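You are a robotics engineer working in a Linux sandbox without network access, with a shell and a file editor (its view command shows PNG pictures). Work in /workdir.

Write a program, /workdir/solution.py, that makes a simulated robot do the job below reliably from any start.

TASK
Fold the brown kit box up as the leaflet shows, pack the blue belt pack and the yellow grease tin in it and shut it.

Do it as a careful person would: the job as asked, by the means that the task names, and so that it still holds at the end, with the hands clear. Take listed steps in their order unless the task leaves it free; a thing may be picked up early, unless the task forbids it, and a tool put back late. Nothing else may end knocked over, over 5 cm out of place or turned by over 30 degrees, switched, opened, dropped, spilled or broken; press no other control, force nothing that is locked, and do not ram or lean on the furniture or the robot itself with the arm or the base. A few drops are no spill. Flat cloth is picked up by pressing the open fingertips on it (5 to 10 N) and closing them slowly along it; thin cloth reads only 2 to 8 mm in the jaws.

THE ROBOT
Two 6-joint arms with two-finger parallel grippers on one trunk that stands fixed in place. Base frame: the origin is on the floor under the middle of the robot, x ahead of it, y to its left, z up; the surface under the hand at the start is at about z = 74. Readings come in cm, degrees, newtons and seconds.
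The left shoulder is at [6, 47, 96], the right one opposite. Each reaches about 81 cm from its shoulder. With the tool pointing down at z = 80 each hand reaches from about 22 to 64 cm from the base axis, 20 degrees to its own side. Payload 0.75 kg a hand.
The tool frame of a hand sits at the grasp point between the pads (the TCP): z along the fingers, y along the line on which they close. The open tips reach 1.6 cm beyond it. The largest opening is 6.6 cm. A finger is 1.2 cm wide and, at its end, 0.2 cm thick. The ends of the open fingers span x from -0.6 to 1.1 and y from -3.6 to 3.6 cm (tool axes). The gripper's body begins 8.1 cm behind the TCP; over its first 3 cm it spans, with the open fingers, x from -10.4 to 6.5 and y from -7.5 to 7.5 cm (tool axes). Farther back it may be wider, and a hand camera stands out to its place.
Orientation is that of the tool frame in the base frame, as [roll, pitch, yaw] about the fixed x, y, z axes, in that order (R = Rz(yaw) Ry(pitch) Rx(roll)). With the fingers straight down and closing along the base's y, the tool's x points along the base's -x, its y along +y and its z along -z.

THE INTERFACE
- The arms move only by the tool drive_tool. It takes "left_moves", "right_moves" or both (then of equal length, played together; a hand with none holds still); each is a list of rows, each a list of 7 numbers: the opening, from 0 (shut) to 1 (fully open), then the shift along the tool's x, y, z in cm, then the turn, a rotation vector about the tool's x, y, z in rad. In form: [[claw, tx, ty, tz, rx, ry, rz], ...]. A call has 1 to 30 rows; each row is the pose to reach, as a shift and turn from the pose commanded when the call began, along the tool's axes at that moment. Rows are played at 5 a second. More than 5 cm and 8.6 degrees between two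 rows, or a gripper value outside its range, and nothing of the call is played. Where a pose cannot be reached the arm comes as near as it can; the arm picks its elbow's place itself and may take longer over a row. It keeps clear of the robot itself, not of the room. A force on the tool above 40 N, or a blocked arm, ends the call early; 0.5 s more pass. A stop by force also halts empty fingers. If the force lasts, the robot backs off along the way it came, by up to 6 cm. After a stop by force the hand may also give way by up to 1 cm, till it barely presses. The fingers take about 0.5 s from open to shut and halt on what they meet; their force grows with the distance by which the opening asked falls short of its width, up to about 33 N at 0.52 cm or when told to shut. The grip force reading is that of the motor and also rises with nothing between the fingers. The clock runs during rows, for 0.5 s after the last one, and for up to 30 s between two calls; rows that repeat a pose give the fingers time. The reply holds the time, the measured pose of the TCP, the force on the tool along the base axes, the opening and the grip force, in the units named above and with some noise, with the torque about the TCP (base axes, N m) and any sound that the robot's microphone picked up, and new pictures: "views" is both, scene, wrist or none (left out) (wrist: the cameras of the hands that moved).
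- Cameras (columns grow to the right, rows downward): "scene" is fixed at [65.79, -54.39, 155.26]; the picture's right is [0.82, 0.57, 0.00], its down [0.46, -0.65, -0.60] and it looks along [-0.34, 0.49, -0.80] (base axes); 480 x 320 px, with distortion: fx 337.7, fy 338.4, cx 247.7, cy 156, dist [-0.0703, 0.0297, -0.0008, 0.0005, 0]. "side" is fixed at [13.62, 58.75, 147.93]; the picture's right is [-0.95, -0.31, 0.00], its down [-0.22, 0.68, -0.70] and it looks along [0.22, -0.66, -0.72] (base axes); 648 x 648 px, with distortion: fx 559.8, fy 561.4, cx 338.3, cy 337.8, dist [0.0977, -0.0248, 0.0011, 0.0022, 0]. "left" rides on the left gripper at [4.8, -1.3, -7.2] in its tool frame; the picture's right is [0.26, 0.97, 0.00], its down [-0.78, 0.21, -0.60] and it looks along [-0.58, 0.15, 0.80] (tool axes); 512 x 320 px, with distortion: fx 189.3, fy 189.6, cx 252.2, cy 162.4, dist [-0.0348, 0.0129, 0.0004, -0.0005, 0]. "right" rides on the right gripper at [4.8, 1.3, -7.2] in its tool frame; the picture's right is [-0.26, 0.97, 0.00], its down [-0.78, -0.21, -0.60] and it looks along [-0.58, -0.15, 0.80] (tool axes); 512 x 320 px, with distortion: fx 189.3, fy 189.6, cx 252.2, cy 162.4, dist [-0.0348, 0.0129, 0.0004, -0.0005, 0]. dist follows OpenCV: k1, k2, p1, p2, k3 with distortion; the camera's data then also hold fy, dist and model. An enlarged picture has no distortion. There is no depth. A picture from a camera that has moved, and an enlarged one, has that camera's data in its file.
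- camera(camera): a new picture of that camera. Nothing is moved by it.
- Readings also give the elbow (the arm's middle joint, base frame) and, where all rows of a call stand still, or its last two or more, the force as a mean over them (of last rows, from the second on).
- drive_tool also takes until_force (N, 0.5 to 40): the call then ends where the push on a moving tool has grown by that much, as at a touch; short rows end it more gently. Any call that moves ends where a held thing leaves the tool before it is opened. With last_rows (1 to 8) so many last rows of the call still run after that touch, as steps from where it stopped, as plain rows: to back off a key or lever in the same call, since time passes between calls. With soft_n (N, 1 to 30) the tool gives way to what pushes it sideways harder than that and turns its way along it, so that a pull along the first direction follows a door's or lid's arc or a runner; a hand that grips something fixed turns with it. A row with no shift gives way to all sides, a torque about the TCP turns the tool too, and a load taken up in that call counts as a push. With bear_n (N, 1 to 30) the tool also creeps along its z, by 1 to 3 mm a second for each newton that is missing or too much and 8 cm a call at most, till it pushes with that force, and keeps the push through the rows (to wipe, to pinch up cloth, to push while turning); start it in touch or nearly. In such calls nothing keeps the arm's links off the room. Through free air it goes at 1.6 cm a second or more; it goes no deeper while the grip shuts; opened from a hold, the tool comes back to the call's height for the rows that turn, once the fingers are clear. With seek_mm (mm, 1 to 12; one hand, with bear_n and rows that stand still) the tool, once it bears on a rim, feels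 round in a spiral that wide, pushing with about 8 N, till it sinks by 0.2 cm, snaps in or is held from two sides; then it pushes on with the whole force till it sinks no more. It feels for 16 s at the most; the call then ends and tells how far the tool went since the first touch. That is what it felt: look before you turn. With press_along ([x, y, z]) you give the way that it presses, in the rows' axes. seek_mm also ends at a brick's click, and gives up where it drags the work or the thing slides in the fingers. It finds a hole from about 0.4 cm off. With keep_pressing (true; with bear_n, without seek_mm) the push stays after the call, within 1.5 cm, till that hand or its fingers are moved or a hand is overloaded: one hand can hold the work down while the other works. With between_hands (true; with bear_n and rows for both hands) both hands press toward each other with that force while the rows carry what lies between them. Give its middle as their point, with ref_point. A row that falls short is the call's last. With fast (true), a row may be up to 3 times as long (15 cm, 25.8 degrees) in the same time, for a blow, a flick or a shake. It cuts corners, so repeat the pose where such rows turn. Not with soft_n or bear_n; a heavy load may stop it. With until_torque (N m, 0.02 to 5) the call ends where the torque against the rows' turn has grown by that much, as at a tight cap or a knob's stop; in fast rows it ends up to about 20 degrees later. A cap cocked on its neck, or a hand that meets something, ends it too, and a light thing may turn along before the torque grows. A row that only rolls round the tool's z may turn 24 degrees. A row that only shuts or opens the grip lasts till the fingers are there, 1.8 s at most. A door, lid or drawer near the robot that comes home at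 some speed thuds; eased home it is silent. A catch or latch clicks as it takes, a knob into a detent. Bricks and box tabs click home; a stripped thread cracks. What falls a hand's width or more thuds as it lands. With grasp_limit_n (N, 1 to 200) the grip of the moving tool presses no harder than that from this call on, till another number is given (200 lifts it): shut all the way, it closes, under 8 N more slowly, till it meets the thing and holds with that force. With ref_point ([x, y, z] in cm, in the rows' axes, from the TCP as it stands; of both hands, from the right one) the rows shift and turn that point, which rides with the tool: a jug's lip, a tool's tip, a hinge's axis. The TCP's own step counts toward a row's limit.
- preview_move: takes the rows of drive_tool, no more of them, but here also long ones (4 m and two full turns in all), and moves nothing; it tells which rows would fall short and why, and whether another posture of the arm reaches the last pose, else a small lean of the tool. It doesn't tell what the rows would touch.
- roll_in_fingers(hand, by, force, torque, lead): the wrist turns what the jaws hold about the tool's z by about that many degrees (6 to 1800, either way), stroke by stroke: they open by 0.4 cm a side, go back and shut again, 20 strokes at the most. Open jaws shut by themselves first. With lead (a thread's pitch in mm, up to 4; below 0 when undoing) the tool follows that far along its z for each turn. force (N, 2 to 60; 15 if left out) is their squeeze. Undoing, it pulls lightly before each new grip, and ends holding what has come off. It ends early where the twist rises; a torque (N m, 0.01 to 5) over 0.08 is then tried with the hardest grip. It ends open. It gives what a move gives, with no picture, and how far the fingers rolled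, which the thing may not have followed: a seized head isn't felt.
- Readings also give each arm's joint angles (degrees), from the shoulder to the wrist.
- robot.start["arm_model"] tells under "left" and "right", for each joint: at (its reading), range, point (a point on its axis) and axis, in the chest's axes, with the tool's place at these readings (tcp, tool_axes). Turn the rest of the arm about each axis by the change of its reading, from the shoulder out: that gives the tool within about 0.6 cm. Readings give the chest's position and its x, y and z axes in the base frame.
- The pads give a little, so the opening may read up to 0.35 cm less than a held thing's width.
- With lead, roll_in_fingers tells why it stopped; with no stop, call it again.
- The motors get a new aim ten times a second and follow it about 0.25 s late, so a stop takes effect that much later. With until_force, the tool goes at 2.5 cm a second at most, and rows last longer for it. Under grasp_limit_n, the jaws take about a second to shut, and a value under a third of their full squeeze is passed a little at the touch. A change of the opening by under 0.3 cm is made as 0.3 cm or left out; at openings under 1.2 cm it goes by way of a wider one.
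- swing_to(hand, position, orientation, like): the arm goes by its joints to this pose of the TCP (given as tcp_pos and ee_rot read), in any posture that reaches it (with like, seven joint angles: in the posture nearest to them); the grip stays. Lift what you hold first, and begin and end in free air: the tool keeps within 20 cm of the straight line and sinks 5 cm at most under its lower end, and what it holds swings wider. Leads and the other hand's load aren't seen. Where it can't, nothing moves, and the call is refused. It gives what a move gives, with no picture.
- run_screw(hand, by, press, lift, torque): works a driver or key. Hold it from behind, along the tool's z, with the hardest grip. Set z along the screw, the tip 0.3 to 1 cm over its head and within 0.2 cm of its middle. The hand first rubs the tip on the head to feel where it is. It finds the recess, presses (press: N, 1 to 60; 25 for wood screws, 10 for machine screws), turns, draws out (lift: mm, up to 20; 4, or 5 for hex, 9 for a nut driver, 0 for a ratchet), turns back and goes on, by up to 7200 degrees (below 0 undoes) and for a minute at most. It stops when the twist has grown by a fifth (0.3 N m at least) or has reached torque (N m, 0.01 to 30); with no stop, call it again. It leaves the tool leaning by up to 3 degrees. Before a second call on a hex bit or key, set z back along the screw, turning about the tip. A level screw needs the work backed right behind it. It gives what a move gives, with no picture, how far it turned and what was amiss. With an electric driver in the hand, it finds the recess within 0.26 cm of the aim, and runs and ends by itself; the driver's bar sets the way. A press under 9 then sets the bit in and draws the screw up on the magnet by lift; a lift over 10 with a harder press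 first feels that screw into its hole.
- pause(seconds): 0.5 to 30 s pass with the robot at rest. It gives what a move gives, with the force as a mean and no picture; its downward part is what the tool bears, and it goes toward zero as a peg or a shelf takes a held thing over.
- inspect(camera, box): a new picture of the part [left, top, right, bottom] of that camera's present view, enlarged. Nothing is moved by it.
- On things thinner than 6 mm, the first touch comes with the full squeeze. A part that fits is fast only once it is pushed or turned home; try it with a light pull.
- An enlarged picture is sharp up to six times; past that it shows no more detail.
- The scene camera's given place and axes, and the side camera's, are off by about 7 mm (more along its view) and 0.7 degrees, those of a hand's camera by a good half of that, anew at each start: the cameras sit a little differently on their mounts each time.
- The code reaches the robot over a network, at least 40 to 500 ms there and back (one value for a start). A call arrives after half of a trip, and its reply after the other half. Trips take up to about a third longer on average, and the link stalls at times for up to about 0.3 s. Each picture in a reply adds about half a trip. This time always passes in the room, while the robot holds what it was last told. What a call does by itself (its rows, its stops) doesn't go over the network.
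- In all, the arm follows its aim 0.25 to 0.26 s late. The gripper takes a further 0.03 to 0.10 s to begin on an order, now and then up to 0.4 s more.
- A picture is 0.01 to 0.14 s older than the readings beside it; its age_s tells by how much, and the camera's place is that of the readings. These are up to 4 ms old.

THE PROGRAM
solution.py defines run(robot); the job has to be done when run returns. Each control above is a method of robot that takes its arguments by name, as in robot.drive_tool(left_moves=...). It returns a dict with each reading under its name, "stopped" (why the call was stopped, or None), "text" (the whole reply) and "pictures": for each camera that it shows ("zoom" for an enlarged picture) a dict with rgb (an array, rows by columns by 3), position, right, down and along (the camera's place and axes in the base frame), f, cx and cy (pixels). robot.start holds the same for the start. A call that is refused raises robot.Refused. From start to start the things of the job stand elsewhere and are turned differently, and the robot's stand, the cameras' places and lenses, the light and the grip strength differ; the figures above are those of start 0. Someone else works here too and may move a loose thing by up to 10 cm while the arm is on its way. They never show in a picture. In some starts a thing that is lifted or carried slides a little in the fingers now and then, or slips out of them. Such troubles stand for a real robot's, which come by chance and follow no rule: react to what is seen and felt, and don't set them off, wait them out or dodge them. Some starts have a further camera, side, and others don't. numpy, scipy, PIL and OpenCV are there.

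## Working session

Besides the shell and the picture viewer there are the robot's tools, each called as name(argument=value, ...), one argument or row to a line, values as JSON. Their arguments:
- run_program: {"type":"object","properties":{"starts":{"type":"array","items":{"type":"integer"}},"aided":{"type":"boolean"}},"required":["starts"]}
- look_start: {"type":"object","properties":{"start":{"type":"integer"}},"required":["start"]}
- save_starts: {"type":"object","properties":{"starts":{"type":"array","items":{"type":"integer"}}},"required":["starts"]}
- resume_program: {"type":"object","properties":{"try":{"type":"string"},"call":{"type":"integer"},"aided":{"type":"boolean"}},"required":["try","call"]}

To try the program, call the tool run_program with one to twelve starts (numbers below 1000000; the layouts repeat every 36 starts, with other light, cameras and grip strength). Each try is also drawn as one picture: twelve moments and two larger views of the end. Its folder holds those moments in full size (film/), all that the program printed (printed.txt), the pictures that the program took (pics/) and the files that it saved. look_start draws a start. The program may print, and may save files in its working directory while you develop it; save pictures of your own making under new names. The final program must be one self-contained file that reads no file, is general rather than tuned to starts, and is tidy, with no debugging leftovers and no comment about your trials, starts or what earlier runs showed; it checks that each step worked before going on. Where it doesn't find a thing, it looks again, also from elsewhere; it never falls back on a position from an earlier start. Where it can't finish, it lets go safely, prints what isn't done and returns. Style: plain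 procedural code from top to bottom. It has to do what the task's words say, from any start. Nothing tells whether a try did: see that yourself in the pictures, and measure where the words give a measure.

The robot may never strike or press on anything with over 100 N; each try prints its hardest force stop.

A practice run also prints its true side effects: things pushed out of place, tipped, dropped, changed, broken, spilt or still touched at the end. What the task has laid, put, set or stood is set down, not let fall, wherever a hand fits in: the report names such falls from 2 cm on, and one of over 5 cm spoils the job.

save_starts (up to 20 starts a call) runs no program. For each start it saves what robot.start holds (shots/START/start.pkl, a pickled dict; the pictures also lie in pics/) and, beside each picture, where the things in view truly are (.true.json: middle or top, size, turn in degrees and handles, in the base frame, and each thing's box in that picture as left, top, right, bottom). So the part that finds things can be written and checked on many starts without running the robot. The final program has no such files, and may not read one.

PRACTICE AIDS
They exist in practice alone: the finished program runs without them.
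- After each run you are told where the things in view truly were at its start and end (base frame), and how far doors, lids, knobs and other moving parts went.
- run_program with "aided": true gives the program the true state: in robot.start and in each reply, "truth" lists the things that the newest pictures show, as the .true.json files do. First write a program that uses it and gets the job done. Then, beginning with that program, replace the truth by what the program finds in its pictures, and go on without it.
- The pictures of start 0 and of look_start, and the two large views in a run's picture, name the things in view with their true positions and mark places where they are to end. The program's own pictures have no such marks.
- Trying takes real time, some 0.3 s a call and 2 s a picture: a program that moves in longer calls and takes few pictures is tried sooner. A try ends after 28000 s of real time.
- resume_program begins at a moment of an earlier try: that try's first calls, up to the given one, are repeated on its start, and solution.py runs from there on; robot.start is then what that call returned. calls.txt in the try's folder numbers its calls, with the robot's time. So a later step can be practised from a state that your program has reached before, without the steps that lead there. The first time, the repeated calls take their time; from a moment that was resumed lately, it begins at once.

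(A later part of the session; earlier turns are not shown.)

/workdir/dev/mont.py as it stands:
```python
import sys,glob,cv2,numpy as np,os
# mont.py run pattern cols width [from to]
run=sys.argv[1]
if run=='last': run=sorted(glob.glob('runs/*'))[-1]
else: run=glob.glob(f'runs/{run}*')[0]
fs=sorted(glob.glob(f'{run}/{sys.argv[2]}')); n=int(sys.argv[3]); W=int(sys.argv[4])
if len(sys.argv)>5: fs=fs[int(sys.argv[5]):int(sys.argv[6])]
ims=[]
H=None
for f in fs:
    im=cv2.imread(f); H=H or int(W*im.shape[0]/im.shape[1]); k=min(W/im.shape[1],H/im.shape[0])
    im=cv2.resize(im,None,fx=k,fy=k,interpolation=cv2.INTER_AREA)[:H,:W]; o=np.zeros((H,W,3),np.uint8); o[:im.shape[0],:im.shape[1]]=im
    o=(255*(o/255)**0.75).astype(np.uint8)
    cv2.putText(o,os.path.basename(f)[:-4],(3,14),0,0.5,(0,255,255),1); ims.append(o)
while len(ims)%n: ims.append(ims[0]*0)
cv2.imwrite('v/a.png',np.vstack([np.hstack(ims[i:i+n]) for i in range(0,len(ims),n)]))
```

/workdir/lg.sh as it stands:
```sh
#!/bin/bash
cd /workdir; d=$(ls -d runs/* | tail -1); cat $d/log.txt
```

```bash
cd /workdir; ./lg.sh | cut -c1-170 | sed 's/\[\] //'; python3 dev/mont.py last 'pics/*zoom.png' 2 560
```

```text
[39.1   0.1   0.09]
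drag 0.8995666615080671 [ 5.   21.    0.43] [  0.   -16.     0.43]
[40.4   1.5   0.01]
plan left cost 1.77 gap 5.3 first [15.3   3.    0.41] z [-0.1  -0.59 -0.8 ] x [-0.07  0.81 -0.58] hold [-6.    0.    0.55] [ 0.27  0.21 -0.94]
   prise 0 [5.26 0.07 0.04] -0.09 
   prise 16 [5.1  0.26 1.12] -0.13 RS=12
   prise 36 [4.42 0.69 2.48] -0.28 RS=28
   prise 48 [3.7  0.69 3.56] -0.22 RS=42
plan left cost 1.76 gap 6.3 first [15.4   5.    0.77] z [-0.14 -0.59 -0.8 ] x [-0.1   0.81 -0.58] hold [-6.   -6.    0.41] [ 0.08  0.11 -0.99]
  0 want [10.44  5.    4.21] off [ 0.7   0.87 -0.32] w 6.59 RS=59
  6 want [5.53 5.   1.97] off [0.86 0.2  0.64] w 6.59 RS=139 RF=-10 RB=-10
  12 want [6.89 5.   7.47] off [ 0.07 -0.09  0.03] w 6.56 RS=81 RF=-1 RB=-1
  T done [39.7, 2.3, 74.1] 6.0 0 RS=81 RF=-1 RB=-1
plan right cost 0.76 gap 4.6 first [-15.3    0.     0.18] z [ 0.12  0.21 -0.97] x [ 0.03 -0.98 -0.21] hold [4.   0.   0.42] [-0.1  -0.52 -0.85]
   prise 0 [-5.33  0.03  0.02] -0.02 RS=81 RF=-1 RB=-1
   prise 16 [-5.27  0.09  1.08] 0.02 LS=11 RS=81 RF=-1 RB=-1
   prise 36 [-4.71  0.1   2.66] 0.06 LS=30 RS=81 RF=-1 RB=-1
   prise 48 [-3.98  0.1   3.65] 0.05 LS=43 RS=81 RF=-1 RB=-1
plan right cost 0.73 gap 5.8 first [-15.4    0.     0.53] z [ 0.17  0.21 -0.96] x [ 0.04 -0.98 -0.2 ] hold [6.   6.   0.42] [-0.05 -0.53 -0.85]
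  0 want [-10.44   0.     3.98] off [-0.33  0.32  0.11] w 6.59 LS=70 RS=81 RF=-1 RB=-1
  6 want [-5.53  0.    1.73] off [0.01 0.29 0.46] w 6.59 LS=151 RS=81 LF=-44 RF=-1 LB=-44 RB=-1
  12 want [-6.89  0.    7.23] off [ 0.17  0.05 -0.06] w 6.56 LS=88 RS=81 LF=-20 RF=-1 LB=-20 RB=-1
  T done [39.9, 2.2, 74.1] 6.0 0 LS=88 RS=81 LF=-20 RF=-1 LB=-20 RB=-1
MARK 139.4
plan right cost 0.8 gap 9.8 first [ 13.4  -11.12   1.01] z [ 0.    0.74 -0.67] x [1. 0. 0.] hold [6.   6.   0.42] [-0.05 -0.53 -0.85]
  0 want [  9.15 -11.42   1.01] off [-0.04 -0.15 -0.05] w 0.0 LS=88 RS=83 LF=-20 RF=20 LB=-20 RB=-1
  2 want [ 5.6  -9.37  1.01] off [-0.14  0.05 -0.06] w 0.0 LS=88 RS=84 LF=-20 RF=65 LB=-20 RB=-1
  4 want [ 5.6  -5.27  1.01] off [ 0.03 -0.02  0.14] w 0.0 LS=88 RS=72 LF=-20 RF=118 LB=-20 RB=-1
  6 want [ 5.19 -6.26  1.01] off [ 0.02  0.01 -0.11] w 0.0 LS=88 RS=67 LF=-20 RF=97 LB=-20 RB=-1
  8 want [ 5.6  -9.37  6.41] off [-0.07  0.1  -0.02] w 0.0 LS=88 RS=67 LF=-20 RF=78 LB=-20 RB=-1
  T done [39.9, 2.2, 74.1] 6.0 0 LS=88 RS=67 LF=-20 RF=78 LB=-20 RB=-1
plan right cost 0.27 gap 13.9 first [-13.4  -11.12   1.  ] z [ 0.    0.59 -0.81] x [-1. -0. -0.] hold [6.   6.   0.42] [-0.05 -0.53 -0.85]
  0 want [ -9.15 -11.42   1.  ] off [ 0.13  0.04 -0.  ] w 0.0 LS=92 RS=67 LF=18 RF=78 LB=-20 RB=-1
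  2 want [-5.6  -9.37  1.  ] off [0.08 0.13 0.04] w 0.0 LS=91 RS=67 LF=66 RF=78 LB=-20 RB=-1 WT=1
  4 want [-5.6  -5.27  1.  ] off [-0.01  0.01 -0.13] w 0.0 LS=90 RS=67 LF=130 RF=78 LB=-20 RB=-1 WT=1
  6 want [-5.19 -6.26  1.  ] off [-0.03 -0.01  0.01] w 0.0 LS=84 RS=67 LF=111 RF=78 LB=-20 RB=-1 WT=1
  8 want [-5.6  -9.37  6.4 ] off [-0.07  0.03 -0.05] w 0.0 LS=84 RS=67 LF=87 RF=78 LB=-20 RB=-1 WT=1
  T done [39.9, 2.2, 74.1] 6.0 0 LS=84 RS=67 LF=87 RF=78 LB=-20 RB=-1 WT=1
plan left cost 0.57 gap 7.9 first [13.4  11.12  1.  ] z [ 0.   -0.59 -0.81] x [-1. -0.  0.] hold [ 2.   -6.    0.46] [ 0.15  0.31 -0.94]
  0 want [6.51 4.18 1.  ] off [ 0.24 -0.1   0.16] w 0.0 LS=84 RS=79 LF=87 RF=78 LB=-20 RB=152 WT=1
  7 want [5.6  9.37 6.4 ] off [-0.05 -0.08 -0.02] w 0.0 LS=84 RS=77 LF=87 RF=78 LB=-20 RB=86 WT=1
  T done [39.9, 2.2, 74.1] 6.0 0 LS=84 RS=77 LF=87 RF=78 LB=-20 RB=86 WT=1
plan left cost 0.25 gap 6.8 first [-14.3   11.12   3.26] z [-0.21 -0.59 -0.78] x [-0.97 -0.    0.26] hold [ 2.   -6.    0.46] [ 0.15  0.31 -0.94]
  0 want [-6.98  3.84  3.26] off [-0.19 -0.24 -0.04] w 0.0 LS=76 RS=77 LF=87 RF=78 LB=154 RB=86 WT=1
  7 want [-5.6   9.37  6.56] off [ 0.05 -0.07  0.04] w 0.0 LS=76 RS=77 LF=87 RF=78 LB=88 RB=86 WT=1
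  T done [39.9, 2.2, 74.1] 6.0 0 LS=76 RS=77 LF=87 RF=78 LB=88 RB=86 WT=1
MARK 247.8
plan right cost 0.1 gap 4.9 first [  0.   -19.65   0.05] z [ 0.    0.12 -0.99] x [-1.  0.  0.] hold [0.   6.   0.43] [ 0.08 -0.11 -0.99]
   prise 0 [ 0.03 -5.18 -0.01] -0.03 LS=76 RS=77 LF=87 RF=78 LB=88 RB=86
   prise 16 [ 0.32 -4.92  1.52] -0.06 LS=76 RS=77 LF=87 RF=78 LB=88 RB=86 FW=4 WT=5 IW=5
   prise 36 [ 0.32 -4.49  2.92] 0.15 LS=76 RS=77 LF=87 RF=78 LB=88 RB=86 FW=6 WT=11 IW=10
   prise 72 [ 0.29 -1.78  4.95] 0.05 LS=76 RS=77 LF=87 RF=78 LB=88 RB=86 FW=7 WT=45 IW=14
MARK 267.6
plan right cost 0.83 gap 3.8 first [  0.   -19.7    0.67] z [ 0.    0.34 -0.94] x [-1.  0.  0.] hold [0.   6.   0.51] [-0.06 -0.34 -0.94]
  0 want [  0.   -19.7    0.67] off [-0.12 -0.13 -0.24] w 0.0 LS=76 RS=77 LF=86 RF=78 LB=88 RB=86 WT=18 IW=2
  1 want [  0.   -17.5    0.69] off [ 0.16 -0.73 -0.35] w 0.0 LS=76 RS=77 LF=86 RF=78 LB=88 RB=86 WT=16 IW=2
  2 want [  0.   -15.2    1.49] off [ 1.22 -2.48 -0.32] w 0.0 LS=76 RS=77 LF=86 RF=78 LB=88 RB=86 WT=23 IW=5
  3 want [  0.   -13.2    3.09] off [ 0.93 -0.02  1.01] w 0.0 LS=76 RS=77 LF=86 RF=78 LB=88 RB=86 FW=4 WT=68 IW=12
  4 want [  0.   -10.8    4.49] off [0.61 0.11 0.84] w 0.0 LS=76 RS=77 LF=86 RF=78 LB=88 RB=86 FW=11 WT=93 IW=12
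  5 want [ 0.   -8.    5.49] off [-0.55  1.05  0.22] w 0.0 LS=76 RS=77 LF=86 RF=78 LB=88 RB=86 WT=54 IW=2
  6 want [ 0.   -8.    6.89] off [-0.54  1.09  0.16] w 0.0 LS=76 RS=77 LF=86 RF=78 LB=88 RB=86 WT=53 IW=2
  7 want [ 0.   -7.    7.88] off [-0.24  0.67  0.08] w 5.38 LS=76 RS=77 LF=86 RF=78 LB=88 RB=86 WT=53 IW=2
  8 want [ 0.   -5.4   8.08] off [-0.07  0.3   0.01] w 5.38 LS=76 RS=77 LF=86 RF=78 LB=88 RB=86 WT=53 IW=2
  9 want [ 0.   -3.9   7.28] off [-0.31  0.28 -0.3 ] w 5.38 LS=76 RS=77 LF=86 RF=78 LB=88 RB=86 WT=53 IW=2
  10 want [ 0.   -3.2   5.88] off [-0.32  0.46 -0.19] w 5.38 LS=76 RS=77 LF=86 RF=78 LB=88 RB=86 WT=53 IW=2
  11 want [ 0.   -3.5   4.06] off [-0.26  0.39 -0.13] w 4.67 LS=76 RS=77 LF=86 RF=78 LB=88 RB=86 WT=53 IW=2
  12 want [ 0.   -4.3   2.64] off [-0.02 -0.04 -0.11] w 3.46 LS=76 RS=77 LF=86 RF=78 LB=88 RB=86 WT=53 IW=2
  13 want [ 0.   -5.6   1.84] off [ 0.07  0.05 -0.08] w 2.24 LS=76 RS=77 LF=86 RF=78 LB=88 RB=86 WT=53 IW=2
  14 want [ 0.   -6.9   1.54] off [ 0.08 -0.05 -0.11] w 0.86 LS=76 RS=77 LF=86 RF=78 LB=88 RB=86 WT=53 IW=2
  15 want [ 0.   -7.1   1.54] off [ 0.11 -0.17 -0.03] w 0.45 LS=76 RS=77 LF=86 RF=78 LB=88 RB=86 WT=53 IW=2
  16 want [ 0.   -6.3   1.54] off [ 0.17 -0.1  -0.02] w 2.14 LS=76 RS=77 LF=86 RF=78 LB=88 RB=86 WT=53 IW=2
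  17 want [ 0.   -6.3   7.04] off [ 0.12 -0.11 -0.12] w 2.14 LS=76 RS=77 LF=86 RF=78 LB=88 RB=86 WT=53 IW=2
  T done [40.6, 2.6, 74.1] 9.0 0 LS=76 RS=77 LF=86 RF=78 LB=88 RB=86 WT=53 IW=2
```

```bash
cd /workdir; ls; wc -l src/*.py dev/devlib.py; cat mk.sh lg.sh; cat src/a_base.py src/b_box.py
```

```text
__pycache__
dev
lg.sh
mk.sh
pics
runs
shots
solution.py
src
start0
v
  140 src/a_base.py
   73 src/b_box.py
  122 src/c_move.py
   48 src/d_see.py
  285 src/e_plan.py
   63 src/f_shift.py
  137 src/g_fold.py
   85 dev/devlib.py
  953 total
#!/bin/bash
cd /workdir; cat src/[a-y]_*.py dev/devlib.py "$@" > solution.py; python3 -m py_compile solution.py
#!/bin/bash
cd /workdir; d=$(ls -d runs/* | tail -1); cat $d/log.txt
"""Fold the kit box, pack the belt pack and the grease tin in it, and shut it.

Lengths are in cm. The box frame has its origin under the middle of the box's
floor, x toward the right side wall, y toward the lid and z up.
"""
from itertools import product
from types import SimpleNamespace

import cv2
import numpy as np
from scipy.ndimage import map_coordinates
from scipy.optimize import least_squares
from scipy.spatial import cKDTree
from scipy.spatial.transform import Rotation

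TABLE = 74.0
HANDS = ("left", "right")
SIGN = {"left": -1, "right": 1}
OTHER = {"left": "right", "right": "left"}
UP = np.array([0.0, 0.0, 1.0])

now = SimpleNamespace()  # all that is known of the robot and the work


class Trouble(Exception):
    """A step that could not be done."""


# ---------------------------------------------------------------- small geometry

def vec(*values):
    return np.array(values, float)


def unit(v):
    v = np.asarray(v, float)
    return v / np.linalg.norm(v)


def cross(a, b):
    return np.array([a[1] * b[2] - a[2] * b[1], a[2] * b[0] - a[0] * b[2], a[0] * b[1] - a[1] * b[0]])


def turn(rotvec):
    return cv2.Rodrigues(np.asarray(rotvec, float))[0]


def rotvec_of(R):
    return Rotation.from_matrix(R).as_rotvec()


def rot_y(a):
    c, s = np.cos(a), np.sin(a)
    return np.array([[c, 0, s], [0, 1, 0], [-s, 0, c]])


def rot_z(a):
    c, s = np.cos(a), np.sin(a)
    return np.array([[c, -s, 0], [s, c, 0], [0, 0, 1]])


def frame(z, y):
    """Axes with this z, and y as near to the given one as can be."""
    z = unit(z)
    y = unit(np.asarray(y, float) - z * (z @ y))
    return np.column_stack([cross(y, z), y, z])


def leaning(tilt, heading):
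    """A direction that leans from straight down toward a heading (degrees)."""
    t, h = np.radians([tilt, heading])
    return vec(np.sin(t) * np.cos(h), np.sin(t) * np.sin(h), -np.cos(t))


# ---------------------------------------------------------------- the arms' geometry

UPPER, BEND, FORE, HAND = 30.585, np.arctan2(5.955, 30), 30.0, 19.97
Q_LOW = np.radians([-175, -104, 2, -175, -105, -175])
Q_HIGH = np.radians([175, 70, 178, 175, 126, 175])
OPENING = 6.6
TIP = vec(0.25, 0, 1.6)  # the end of the shut fingers, in tool axes


def shoulder(hand):
    return vec(6, -47 * SIGN[hand], 96)


def links(hand, q):
    """The TCP, the tool's axes, and a point and an axis for each joint."""
    s, base = SIGN[hand], shoulder(hand)
    waist = rot_z(s * q[0])
    elbow = base + waist @ rot_y(q[1] + BEND)[:, 2] * UPPER
    fore = waist @ rot_y(q[1] + q[2])
    wrist = elbow + fore[:, 2] * FORE
    rolled = fore @ rot_z(s * q[3])
    R = rolled @ rot_y(q[4]) @ rot_z(s * q[5])
    points = np.array([base, base, elbow, wrist, wrist, wrist])
    axes = np.array([s * UP, waist[:, 1], waist[:, 1], s * fore[:, 2], rolled[:, 1], s * R[:, 2]])
    return wrist + R[:, 2] * HAND, R, points, axes


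def forward(hand, q):
    return links(hand, q)[:2]


def inverse(hand, p, R, like=None):
    """The joint angles for a pose (the wrist as in `like`, else bent down), or None."""
    s = SIGN[hand]
    w = p - R[:, 2] * HAND - shoulder(hand)
    d = np.linalg.norm(w)
    if d > UPPER + FORE - 0.01 or d < 8:
        return None
    waist = np.arctan2(w[1], w[0])
    lift = np.arccos(w[2] / d) - np.arccos((UPPER ** 2 + d * d - FORE ** 2) / (2 * UPPER * d)) - BEND
    elbow = np.pi + BEND - np.arccos((UPPER ** 2 + FORE ** 2 - d * d) / (2 * UPPER * FORE))
    M = (rot_z(waist) @ rot_y(lift + elbow)).T @ R
    ways = [vec(s * waist, lift, elbow, s * np.arctan2(k * M[1, 2], k * M[0, 2]),
                k * np.arccos(np.clip(M[2, 2], -1, 1)), s * np.arctan2(k * M[2, 1], -k * M[2, 0]))
            for k in ((1,) if like is None else (1, -1))]
    return ways[0] if like is None else min(ways, key=lambda q: np.abs(q - like).sum())


def joint_torques(hand, q, force, at=TIP):
    """What a force (N) at a point of the tool asks of each joint (N m)."""
    p, R, points, axes = links(hand, q)
    return np.cross(axes, p + R @ at - points) @ force / 100


def weight_torques(hand, q):
    """What the arm's own weight puts on each joint (N m)."""
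    _, R, points, axes = links(hand, q)
    base, elbow, wrist = points[0], points[2], points[3]
    masses = [(0.8, base + 0.7 * (elbow - base), 2), (0.8, elbow + 0.55 * (wrist - elbow), 3),
              (0.85, wrist + R @ vec(-1, 0, 8.5), 6)]
    torque = np.zeros(6)
    for mass, centre, carried_by in masses:
        torque[:carried_by] -= np.cross(axes, centre - points)[:carried_by, 2] * mass * 0.0981
    return torque


# ---------------------------------------------------------------- the box's geometry

CARD = 0.3  # the card's thickness


def make_panels():
    """Each panel of the flat blank: what it hangs on, its crease, the way out from it, its outline."""
    panels = {}

    def add(name, parent, pivot, out, outline):
        outline = np.array(outline, float)
        if np.sum(outline[:, 0] * np.roll(outline[:, 1], -1) - outline[:, 1] * np.roll(outline[:, 0], -1)) < 0:
            outline = outline[::-1]
        panels[name] = SimpleNamespace(parent=parent, pivot=vec(*pivot, CARD / 2), out=vec(*out, 0),
                                       axis=vec(out[1], -out[0], 0), outline=outline)

    def strip(y0, x0, y1, x1):
        return [(x0, y0), (x1, y1), (-x1, y1), (-x0, y0)]

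    add("floor", None, (0, 0), (0, 1), strip(-7.66, 9.15, 7.65, 9.15))
    add("front", "floor", (0, -7.66), (0, -1), strip(-7.66, 9.25, -12.96, 9.25))
    add("top", "front", (0, -12.96), (0, -1), strip(-12.96, 8.9, -13.64, 8.9))
    add("inner", "top", (0, -13.64), (0, -1), strip(-13.64, 8.87, -18.85, 8.6))
    add("back", "floor", (0, 7.65), (0, 1), strip(7.65, 9.2, 12.96, 9.2))
    add("lid", "back", (0, 12.96), (0, 1), strip(12.96, 8.75, 27.25, 8.75))
    add("flap", "lid", (0, 27.25), (0, 1), strip(27.25, 8.25, 31.7, 7.05))
    ear = [(9.55, 7.32), (14.32, 7.32), (14.32, 11.27), (13.3, 13.25), (9.55, 13.25)]
    wing = [(8.7, 13.5), (9.65, 13.73), (10.53, 14.3), (11.43, 15.27), (12.38, 16.73), (13.25, 18.48),
            (13.25, 24.8), (8.7, 26.6)]
    for s in (1, -1):
        add(("side", s), "floor", (9.15 * s, 0), (s, 0),
            [(9.15 * s, -7.32), (14.5 * s, -7.32), (14.5 * s, 7.32), (9.15 * s, 7.32)])
        for end in (1, -1):
            add(("ear", s, end), ("side", s), (11.9 * s, 7.32 * end), (0, end), [(x * s, y * end) for x, y in ear])
        add(("wing", s), "lid", (8.7 * s, 20), (s, 0), [(x * s, y) for x, y in wing])
    return panels


PANELS = make_panels()


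def placements(angles):
    """For each panel the turn and shift that take it from the flat blank to its folded place."""
    placed = {"floor": (np.eye(3), np.zeros(3))}
    for name, panel in PANELS.items():
        if panel.parent:
            R, t = placed[panel.parent]
            fold = turn(panel.axis * np.radians(angles[name]))
            placed[name] = R @ fold, t + R @ (panel.pivot - fold @ panel.pivot)
    return placed


def box_axes(pose=None):
    x, y, yaw = now.box if pose is None else pose
    return rot_z(yaw), vec(x, y, TABLE)


def world(x, y, z):
    """A point of the box frame in the base frame."""
    R, t = box_axes()
    return t + R @ vec(x, y, z)


def way(x, y, z):
    """A direction of the box frame in the base frame."""
    return box_axes()[0] @ vec(x, y, z)


def in_box(p):
    R, t = box_axes()
    return (p - t) @ R
```

```bash
cd /workdir; cat src/c_move.py src/d_see.py src/e_plan.py
```

```text
# ---------------------------------------------------------------- moving the arms

STIFFNESS = vec(100, 265, 227, 100, 95, 15)  # N m per rad
SAG = np.radians([0, 0.145, 0.17, 0.6, 1.0, 1.0])  # rad per N m of the arm's weight
STICK = np.radians([0.22, 0.75, 0.42, 0.15, 0.11, 0.33])  # how far friction holds each joint back


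def read_joints(hand):
    """The motors' angles, taken from the TCP's reading since that has more digits."""
    r = now.reading
    rough = np.radians(np.delete(r[hand + "_joint angles"], 2))
    R = Rotation.from_euler("xyz", r[hand + "_ee_rot"], degrees=True).as_matrix()
    fine = inverse(hand, np.array(r[hand + "_tcp_pos"], float), R, rough)
    return fine if fine is not None and np.abs(fine - rough).max() < 0.005 else rough


def true_joints(hand):
    return read_joints(hand) + now.arm[hand].offset


def tip_at(hand, side=0):
    """Where the end of the fingers is: their middle, or the finger on one side."""
    p, R = forward(hand, true_joints(hand))
    return p + R @ (TIP + vec(0, side * now.reading[hand + "_gripper_width"] / 2, 0))


def take_over(hand):
    """Start following an arm from where it rests; a swing on the spot makes its commanded pose known."""
    arm = now.arm[hand]
    q = read_joints(hand)
    p, R = forward(hand, q - SAG * weight_torques(hand, q))
    now.reading = now.robot.swing_to(hand=hand, position=p.tolist(),
                                     orientation=Rotation.from_matrix(R).as_euler("xyz", degrees=True).tolist())
    arm.commanded = p, R
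    arm.q = true_joints(hand)
    arm.drift = np.zeros(6)
    arm.push = np.zeros(3)


def step(q, grip, push=(0, 0, 0)):
    """One row of a path: joint angles, the opening (0 to 1) and a force to exert."""
    return SimpleNamespace(q=q, grip=grip, push=np.asarray(push, float))


def pose_for(tip, R, grip, side=0):
    return tip - R @ (TIP + vec(0, side * grip * OPENING / 2, 0)), R


def line(hand, stops, pace=1.0, start=None):
    """Rows along straight lines through stops: (TCP, axes, opening) or with a force as a fourth."""
    arm = now.arm[hand]
    last = start or step(arm.q, arm.grip, arm.push)
    q, grip, push = last.q, last.grip, last.push
    p, R = forward(hand, q)
    path = []
    for p1, R1, grip1, *force in stops:
        push1 = np.asarray(force[0], float) if force else np.zeros(3)
        swing = rotvec_of(R.T @ R1)
        n = int(max(np.linalg.norm(p1 - p) / pace, np.degrees(np.linalg.norm(swing)) / min(6, 5 * pace),
                    np.linalg.norm(push1 - push) / 4, abs(grip1 - grip) / 0.3) - 1e-3) + 1
        for k in np.arange(1, n + 1) / n:
            q = inverse(hand, p + k * (p1 - p), R @ turn(k * swing), q)
            if q is None:
                raise Trouble("the %s hand can't reach" % hand)
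            path.append(step(q, grip + k * (grip1 - grip), push + k * (push1 - push)))
        p, R, grip, push = p1, R1, grip1, push1
    return path


def glide(hand, q1, grip, start=None):
    """Rows along a straight line in the joints."""
    q0 = start.q if start else now.arm[hand].q
    poses = [forward(hand, q0 + k * (q1 - q0)) for k in np.linspace(0, 1, 9)]
    far = max(np.linalg.norm(a[0] - b[0]) for a, b in zip(poses, poses[1:])) * 8
    wide = max(np.linalg.norm(rotvec_of(a[1].T @ b[1])) for a, b in zip(poses, poses[1:])) * 8
    n = int(max(far / 3.0, np.degrees(wide) / 6.5)) + 1
    return [step(q0 + k * (q1 - q0), grip) for k in np.arange(1, n + 1) / n]


def aims(hand, path):
    """The poses to command so that the soft, sticking joints follow a path."""
    arm = now.arm[hand]
    out, q, drift = [], arm.q, arm.drift
    for row in path:
        load = joint_torques(hand, row.q, row.push) / STIFFNESS
        drift = np.clip(drift + (row.q - q) / np.radians(0.1), -1, 1)
        q = row.q
        out.append((*forward(hand, q - arm.offset - SAG * weight_torques(hand, q) + STICK * drift + load), drift))
    return out


def play(paths, rest=1, views="none", **options):
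    """Play paths of one or both hands together; `rest` more rows let them settle."""
    count = max(len(path) for path in paths.values()) + rest
    paths = {hand: path + path[-1:] * (count - len(path)) for hand, path in paths.items()}
    wanted = {hand: aims(hand, path) for hand, path in paths.items()}
    rows = []
    before = {hand: now.arm[hand].commanded for hand in paths}
    for i in range(count):
        shifts = {h: (wanted[h][i][0] - before[h][0], rotvec_of(before[h][1].T @ wanted[h][i][1])) for h in paths}
        n = int(max(max(np.linalg.norm(d) / 4.8, np.degrees(np.linalg.norm(w)) / 8.3) for d, w in shifts.values())) + 1
        for k in np.arange(1, n + 1) / n:
            rows.append((i, {h: (before[h][0] + k * d, before[h][1] @ turn(k * w)) for h, (d, w) in shifts.items()}))
        before = rows[-1][1]
    for first in range(0, len(rows), 30):
        part = rows[first:first + 30]
        moves = {}
        for hand, path in paths.items():
            p0, R0 = now.arm[hand].commanded
            moves[hand + "_moves"] = [[float(np.clip(path[i].grip, 0, 1)), *(R0.T @ (poses[hand][0] - p0)).tolist(),
                                       *rotvec_of(R0.T @ poses[hand][1]).tolist()] for i, poses in part]
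        now.reading = now.robot.drive_tool(**moves, views=views if first + 30 >= len(rows) else "none", **options)
        i, poses = part[-1]
        for hand, path in paths.items():
            arm = now.arm[hand]
            arm.commanded, arm.drift = poses[hand], wanted[hand][i][2]
            arm.q, arm.grip, arm.push = path[i].q, path[i].grip, path[i].push
        if now.reading["stopped"]:
            return False
    return True


# ---------------------------------------------------------------- seeing the box

def project(cam, points):
    """Pixels of points that are given in the camera's axes."""
    z = np.maximum(points[..., 2], 0.5)
    x, y = points[..., 0] / z, points[..., 1] / z
    if cam.get("dist") is not None:
        k1, k2, p1, p2, k3 = cam["dist"]
        r2 = np.minimum(x * x + y * y, 4)
        k = 1 + r2 * (k1 + r2 * (k2 + r2 * k3))
        x, y = x * k + 2 * p1 * x * y + p2 * (r2 + 2 * x * x), y * k + p1 * (r2 + 2 * y * y) + 2 * p2 * x * y
    return np.stack([cam["f"] * x + cam["cx"], cam.get("fy", cam["f"]) * y + cam["cy"]], -1)


def given_pose(cam):
    return np.array(cam["position"], float), np.column_stack([cam["right"], cam["down"], cam["along"]])


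def sample(image, pixels):
    return map_coordinates(image, [pixels[..., 1], pixels[..., 0]], order=1, mode="nearest")


def make_rim():
    """Points along the cut edges of the blank: their panel, place and outward normal."""
    slot = vec(3.27, -7.25, 3.27, -6.8, 6.95, -6.8, 6.95, -7.25).reshape(4, 2)
    loops = [(name, panel.outline) for name, panel in PANELS.items()]
    loops += [("floor", slot), ("floor", (slot * (-1, 1))[::-1])]
    rim = []
    for index, (name, loop) in enumerate(loops):
        for a, b in zip(loop, np.roll(loop, -1, 0)):
            length = np.linalg.norm(b - a)
            along = (b - a) / length
            out = vec(along[1], -along[0])
            for t in np.arange(0.3, length - 0.2, 0.45):
                p = a + along * t
                beyond = tuple(map(float, p + 0.1 * out))
                joined = index < len(PANELS) and any(
                    cv2.pointPolygonTest(other.outline.astype(np.float32), beyond, False) >= 0
                    for key, other in PANELS.items() if key != name)
                tab = name == "inner" and out[1] < -0.9 and 3.3 < abs(p[0]) < 6.9
                if not joined and not (tab and not 3.7 < abs(p[0]) < 6.5):
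                    rim.append((list(PANELS).index(name), [*(p + 0.3 * tab * out), CARD / 2], [*out, 0]))
    return [np.array(column) for column in zip(*rim)]


RIM_PANEL, RIM_POINT, RIM_OUT = make_rim()


# ---------------------------------------------------------------- finding room for the hands

FINGER_BALLS = vec(0.25, 0.3, 0.4, 0.75, 0.2, 0.7, -1.8, 1.4, 0.2, 1.2, -5, 2.2).reshape(-1, 4)
BODY_BALLS = np.array([(0, y, -9.6, 2.2) for y in (-5.5, -2.7, 0, 2.7, 5.5)]
                      + [(-8.6, 0, -11.5, 3), (-4.5, 0, -12.5, 2.5), (0, 0, -13, 3.6), (0, 0, -17, 3.2)])
HOLD_FORCE = 18
PLATE = vec(17, 83.5)  # the front and the top of the plate that the arms stand on


def balls(hand, q, grip):
    """An arm as balls (x, y, z, radius); the first six are the fingers."""
    p, R, points, _ = links(hand, q)
    finger = FINGER_BALLS + (0, grip * OPENING / 2, 0, 0)
    local = np.vstack([finger, finger * (1, -1, 1, 1), [(4.8, 1.3 * SIGN[hand], -8.2, 1.8)], BODY_BALLS])
    local[:, :3] = p + local[:, :3] @ R.T
    along = np.linspace(0, 1, 7)[:, None]
    return np.vstack([local, np.column_stack([points[3] + along * (points[2] - points[3]), np.full(7, 3.3)])])


def gap_between(a, b):
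    d = a[:, None, :3] - b[None, :, :3]
    return (np.sqrt((d * d).sum(2)) - a[:, None, 3] - b[None, :, 3]).min()


def room_gap(b):
    """How far an arm's balls stay from the table, the robot's plate, the leaflet and the loose things."""
    c, r = b[:, :3], b[:, 3]
    gaps = [(c[:, 2] - r - TABLE)[6:], np.hypot(np.maximum(c[:, 0] - PLATE[0], 0),
                                                np.maximum(c[:, 2] - PLATE[1], 0)) - r]
    if now.leaflet is not None:
        local = (c - now.leaflet.foot) @ now.leaflet.axes
        outside = np.column_stack([np.abs(local[:, 0]) - 21.5, local[:, 1] - 29, local[:, 2]])
        gaps.append(np.linalg.norm(np.maximum(outside, 0), axis=1) - r - 0.5)
    for thing in now.things.values():
        local = np.abs((c - thing.centre) @ rot_z(thing.yaw)) - thing.size / 2
        gaps.append(np.linalg.norm(np.maximum(local, 0), axis=1) - r + 0.3)
    return min(g.min() for g in gaps)


def make_patches():
    """Points spread over each panel."""
    patches = {}
    for name, panel in PANELS.items():
        low, high = panel.outline.min(0), panel.outline.max(0)
        x, y = (np.linspace(a + 0.01, b - 0.01, int((b - a) / 0.8) + 2) for a, b in zip(low, high))
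        patches[name] = np.array([(u, v, CARD / 2) for u in x for v in y
                                  if cv2.pointPolygonTest(panel.outline.astype(np.float32), (u, v), True) > -0.3])
    return patches


PATCHES = make_patches()


def card_trees(bends=None):
    """The raised card with some creases changed: all of it, and the part that those creases don't move."""
    bends = bends or {}
    placed = placements({**now.angles, **bends})
    R, t = box_axes()
    trees = []
    for skip in ((), bends):
        points = np.vstack([PATCHES[name] @ A.T + b for name, (A, b) in placed.items()
                            if name not in skip and PANELS[name].parent not in skip])
        trees.append(cKDTree(np.vstack([points[points[:, 2] > 0.7], (0, 0, -99)]) @ R.T + t))
    return trees


def card_gap(b, trees, fingers=0):
    """How far an arm's balls stay from the card; with fingers=1 these may touch what is being bent."""
    return min((trees[0].query(b[6:, :3])[0] - b[6:, 3]).min(),
               (trees[fingers].query(b[:6, :3])[0] - b[:6, 3]).min() + 0.6)


def joint_cost(q):
    """How awkward a posture is: 0 when easy, infinite when out of the question."""
    if q is None:
        return np.inf
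    margin = min(np.degrees(np.minimum(q - Q_LOW, Q_HIGH - q).min()) - 7, np.degrees(q[4]) - 18, np.degrees(q[2]) - 30)
    if margin < 0:
        return np.inf
    return max(0, 1 - margin / 18) + 0.1 * max(0, abs(q[3]) - 1) + 0.05 * abs(q[5])


def stop(tip, R, grip, side=0, push=(0, 0, 0), bends=None):
    """A place for a fingertip, with the tool's axes and a force to exert, all in the box frame."""
    return SimpleNamespace(tip=np.asarray(tip, float), R=R, grip=grip, side=side, push=vec(*push), bends=bends,
                           wait=0)


def in_world(s):
    R, t = box_axes()
    return (*pose_for(t + R @ s.tip, R @ s.R, s.grip, s.side), s.grip, R @ s.push)


def tip_drop(R):
    """How far a fingertip's lowest corner lies under its middle."""
    return 0.62 * abs(R[2, 0]) + 0.1 * abs(R[2, 1]) + 0.04


def tightness(gap, enough):
    return np.inf if gap < 0 else 2 * max(0, 1 - gap / enough) ** 2


def rate(hand, stops, trees, fingers):
    """The cost of passing through stops, and the balls that the arm sweeps."""
    qs = [inverse(hand, *in_world(s)[:2]) for s in stops]
    cost = max(joint_cost(q) for q in qs)
    if not np.isfinite(cost) or np.abs(np.diff(qs + qs[-1:], axis=0)).max() > 1.5:
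        return np.inf, None
    swept = [balls(hand, q, s.grip) for q, s in zip(qs, stops)]
    gap = min(min(room_gap(b), min(card_gap(b, t, fingers) for t in states)) for b, states in zip(swept, trees))
    for q, s in zip(qs, stops):
        if np.linalg.norm(s.push) > 5:  # the robot keeps clear of itself where the arm is told to be
            swept.append(balls(hand, q + joint_torques(hand, q, way(*s.push)) / STIFFNESS, s.grip))
    return cost + tightness(gap, 2.0), np.vstack(swept)


def hold_stops(hand, places):
    """Ways in which a hand's shut fingers may press on one of these places, with the places' costs."""
    yaw, held = now.box[2], now.arm[hand].hold
    for x, y, cost in places:
        if held and (x, y) == tuple(held.tip[:2]):
            yield held, cost - 0.5
        out = world(x, y, 0) - shoulder(hand)
        for tilt, aside in [(8, 0)] + [(t, a) for t in (20, 32, 44) for a in (-45, -20, 0, 20, 45)]:
            z = leaning(tilt, np.degrees(np.arctan2(out[1], out[0]) - yaw) + aside)
            for spin in (-90, -45, 0, 45, 90):
                R = frame(z, rot_z(np.arctan2(out[1], out[0]) - yaw)[:, 1]) @ rot_z(np.radians(spin))
                yield stop((x, y, CARD + tip_drop(R)), R, 0), cost + tilt / 120


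def choose(ways, places):
    """The best pair of a way to work (cost, stops) for one hand and a place to hold for the other."""
    cache = {}

    def trees_of(s):
        key = tuple((s.bends or {}).items())
        if key not in cache:
            cache[key] = card_trees(s.bends)
        return cache[key]

    best = SimpleNamespace(cost=np.inf)
    for hand in HANDS:
        works = []
        for cost, stops in ways:
            keys = [s for s in stops if s.bends is not None]
            more, swept = rate(hand, keys, [[trees_of(s)] for s in keys], 1)
            if cost + more < best.cost:
                works.append((cost + more, stops, swept))
        if not works:
            continue
        works = sorted(works, key=lambda w: w[0])[:30]
        holds = []
        for s, cost in hold_stops(OTHER[hand], places):
            more, swept = rate(OTHER[hand], [s], [list(cache.values())], 0)
            if np.isfinite(more):
                holds.append((cost + more, s, swept))
        holds.sort(key=lambda h: h[0])
        for cost, stops, swept in works:
            for more, s, held in holds:
                if cost + more >= best.cost:
                    break
                gap = gap_between(swept, held)
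                total = cost + more + tightness(gap - 1.5, 3.0)
                if total < best.cost:
                    best = SimpleNamespace(cost=total, hand=hand, stops=stops, hold=s, gap=gap)
    return best


def rest_joints(hand, x=32, y=34, z=97):
    return inverse(hand, vec(x, -y * SIGN[hand], z), frame(-UP, vec(0, 1, 0)))


def path_gap(hand, path, trees):
    """How close a path comes to anything, the other arm included."""
    other = now.arm[OTHER[hand]]
    beside = balls(OTHER[hand], other.q, other.grip)
    gap = np.inf
    for row in path:
        b = balls(hand, row.q, row.grip)
        gap = min(gap, gap_between(b, beside) - 1, room_gap(b), card_gap(b, trees), b[:6, 2].min() - TABLE - 1)
    return gap


def ways_out(hand, q, grip):
    """Short paths from a posture up into free air."""
    p, R = forward(hand, q)
    start = step(q, grip)
    for height in (0, 4, 8, 12, 17):
        for direction in (UP, -R[:, 2]) if height else (UP,):
            try:
                path = [start] + line(hand, [(p + direction * height, R, grip)], 2.0, start)
            except Trouble:
                continue
            if min(np.minimum(row.q - Q_LOW, Q_HIGH - row.q).min() for row in path) > 0.02:
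                yield path


def route(hand, q, grip):
    """A path to a posture that keeps clear of everything, as far as its two ends allow."""
    arm = now.arm[hand]
    trees = card_trees()
    ends = []
    for q_end, grip_end in ((arm.q, arm.grip), (q, grip)):
        paths = list(ways_out(hand, q_end, grip_end))
        allowed = min(1.0, path_gap(hand, paths[0], trees)) - 0.15 if paths else 0
        ends.append([(path, max(0, allowed - path_gap(hand, path, trees))) for path in paths]
                    or [([step(q_end, grip_end)], 0)])
    vias = [None] + [rest_joints(hand, *place) for place in ((34, 22, 97), (32, 34, 97), (30, 40, 106))]
    options = sorted(((len(a) + len(b) + 40 * (ca + cb) + 12 * i, i, m, n) for m, (a, ca) in enumerate(ends[0])
                      for n, (b, cb) in enumerate(ends[1]) for i in range(len(vias))))
    best = np.inf, None
    for cost, i, m, n in options:
        if cost >= best[0]:
            break
        up, down = ends[0][m][0], ends[1][n][0][::-1]
        across = glide(hand, vias[i], grip, up[-1]) if i else []
        across += glide(hand, down[0].q, grip, (across or up)[-1])
        cost += 40 * max(0, 1.5 - path_gap(hand, up[-1:] + across[::2] + across[-1:], trees))
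        if cost < best[0]:
            best = cost, up[1:] + across + down[1:]
    return best[1]


def travel(hand, q, grip, **options):
    """Move through free air to a posture and check that the arm got there."""
    done = play({hand: route(hand, q, grip)}, **options)
    if not done or np.linalg.norm(forward(hand, true_joints(hand))[0] - forward(hand, q)[0]) > 2:
        raise Trouble("the %s arm was held up on its way" % hand)


def approach(hand, s, above=1.5, **options):
    p, R, grip, _ = in_world(s)
    q = inverse(hand, p + UP * above, R)
    if q is None:
        raise Trouble("the %s hand can't reach" % hand)
    travel(hand, q, grip, **options)


def follow(hand, stops, pace=0.8, **options):
    """Work along stops that are given in the box frame."""
    path = []
    for s in stops:
        path += line(hand, [in_world(s)], pace, path[-1] if path else None)
        path += path[-1:] * int(5 * s.wait)
    if not play({hand: path}, **options):
        raise Trouble("the %s hand was stopped: %s" % (hand, now.reading["stopped"]))


def bearing(hand, push=(0, 0, 0)):
    """Rows for the holding hand to bear down, and to push sideways as well."""
    arm = now.arm[hand]
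    return line(hand, [(*forward(hand, arm.q), arm.grip, way(*push) - HOLD_FORCE * UP)])


def let_go(hand):
    """Ease off, and lift the fingers from what they pressed on."""
    arm = now.arm[hand]
    if arm.hold:
        p, R = forward(hand, true_joints(hand))
        arm.hold = None
        play({hand: line(hand, [(p + UP * 0.1, R, arm.grip), (p + UP * 1.6, R, arm.grip)])}, rest=0)


def retire(hand):
    let_go(hand)
    if np.abs(now.arm[hand].q - rest_joints(hand)).max() > 0.01:
        travel(hand, rest_joints(hand), 1, rest=0)


def set_up(ways, places):
    """Choose how to do a piece of work, and have the other hand hold the card down for it."""
    plan = choose(list(ways), places)
    if not np.isfinite(plan.cost):
        raise Trouble("there is no room for both hands")
    holder = OTHER[plan.hand]
    if now.arm[holder].hold is not plan.hold:
        let_go(holder)
        retire(plan.hand)
        approach(holder, plan.hold)
        follow(holder, [plan.hold], 0.5, rest=0)
        play({holder: bearing(holder)})
        now.arm[holder].hold = plan.hold
    return plan
```

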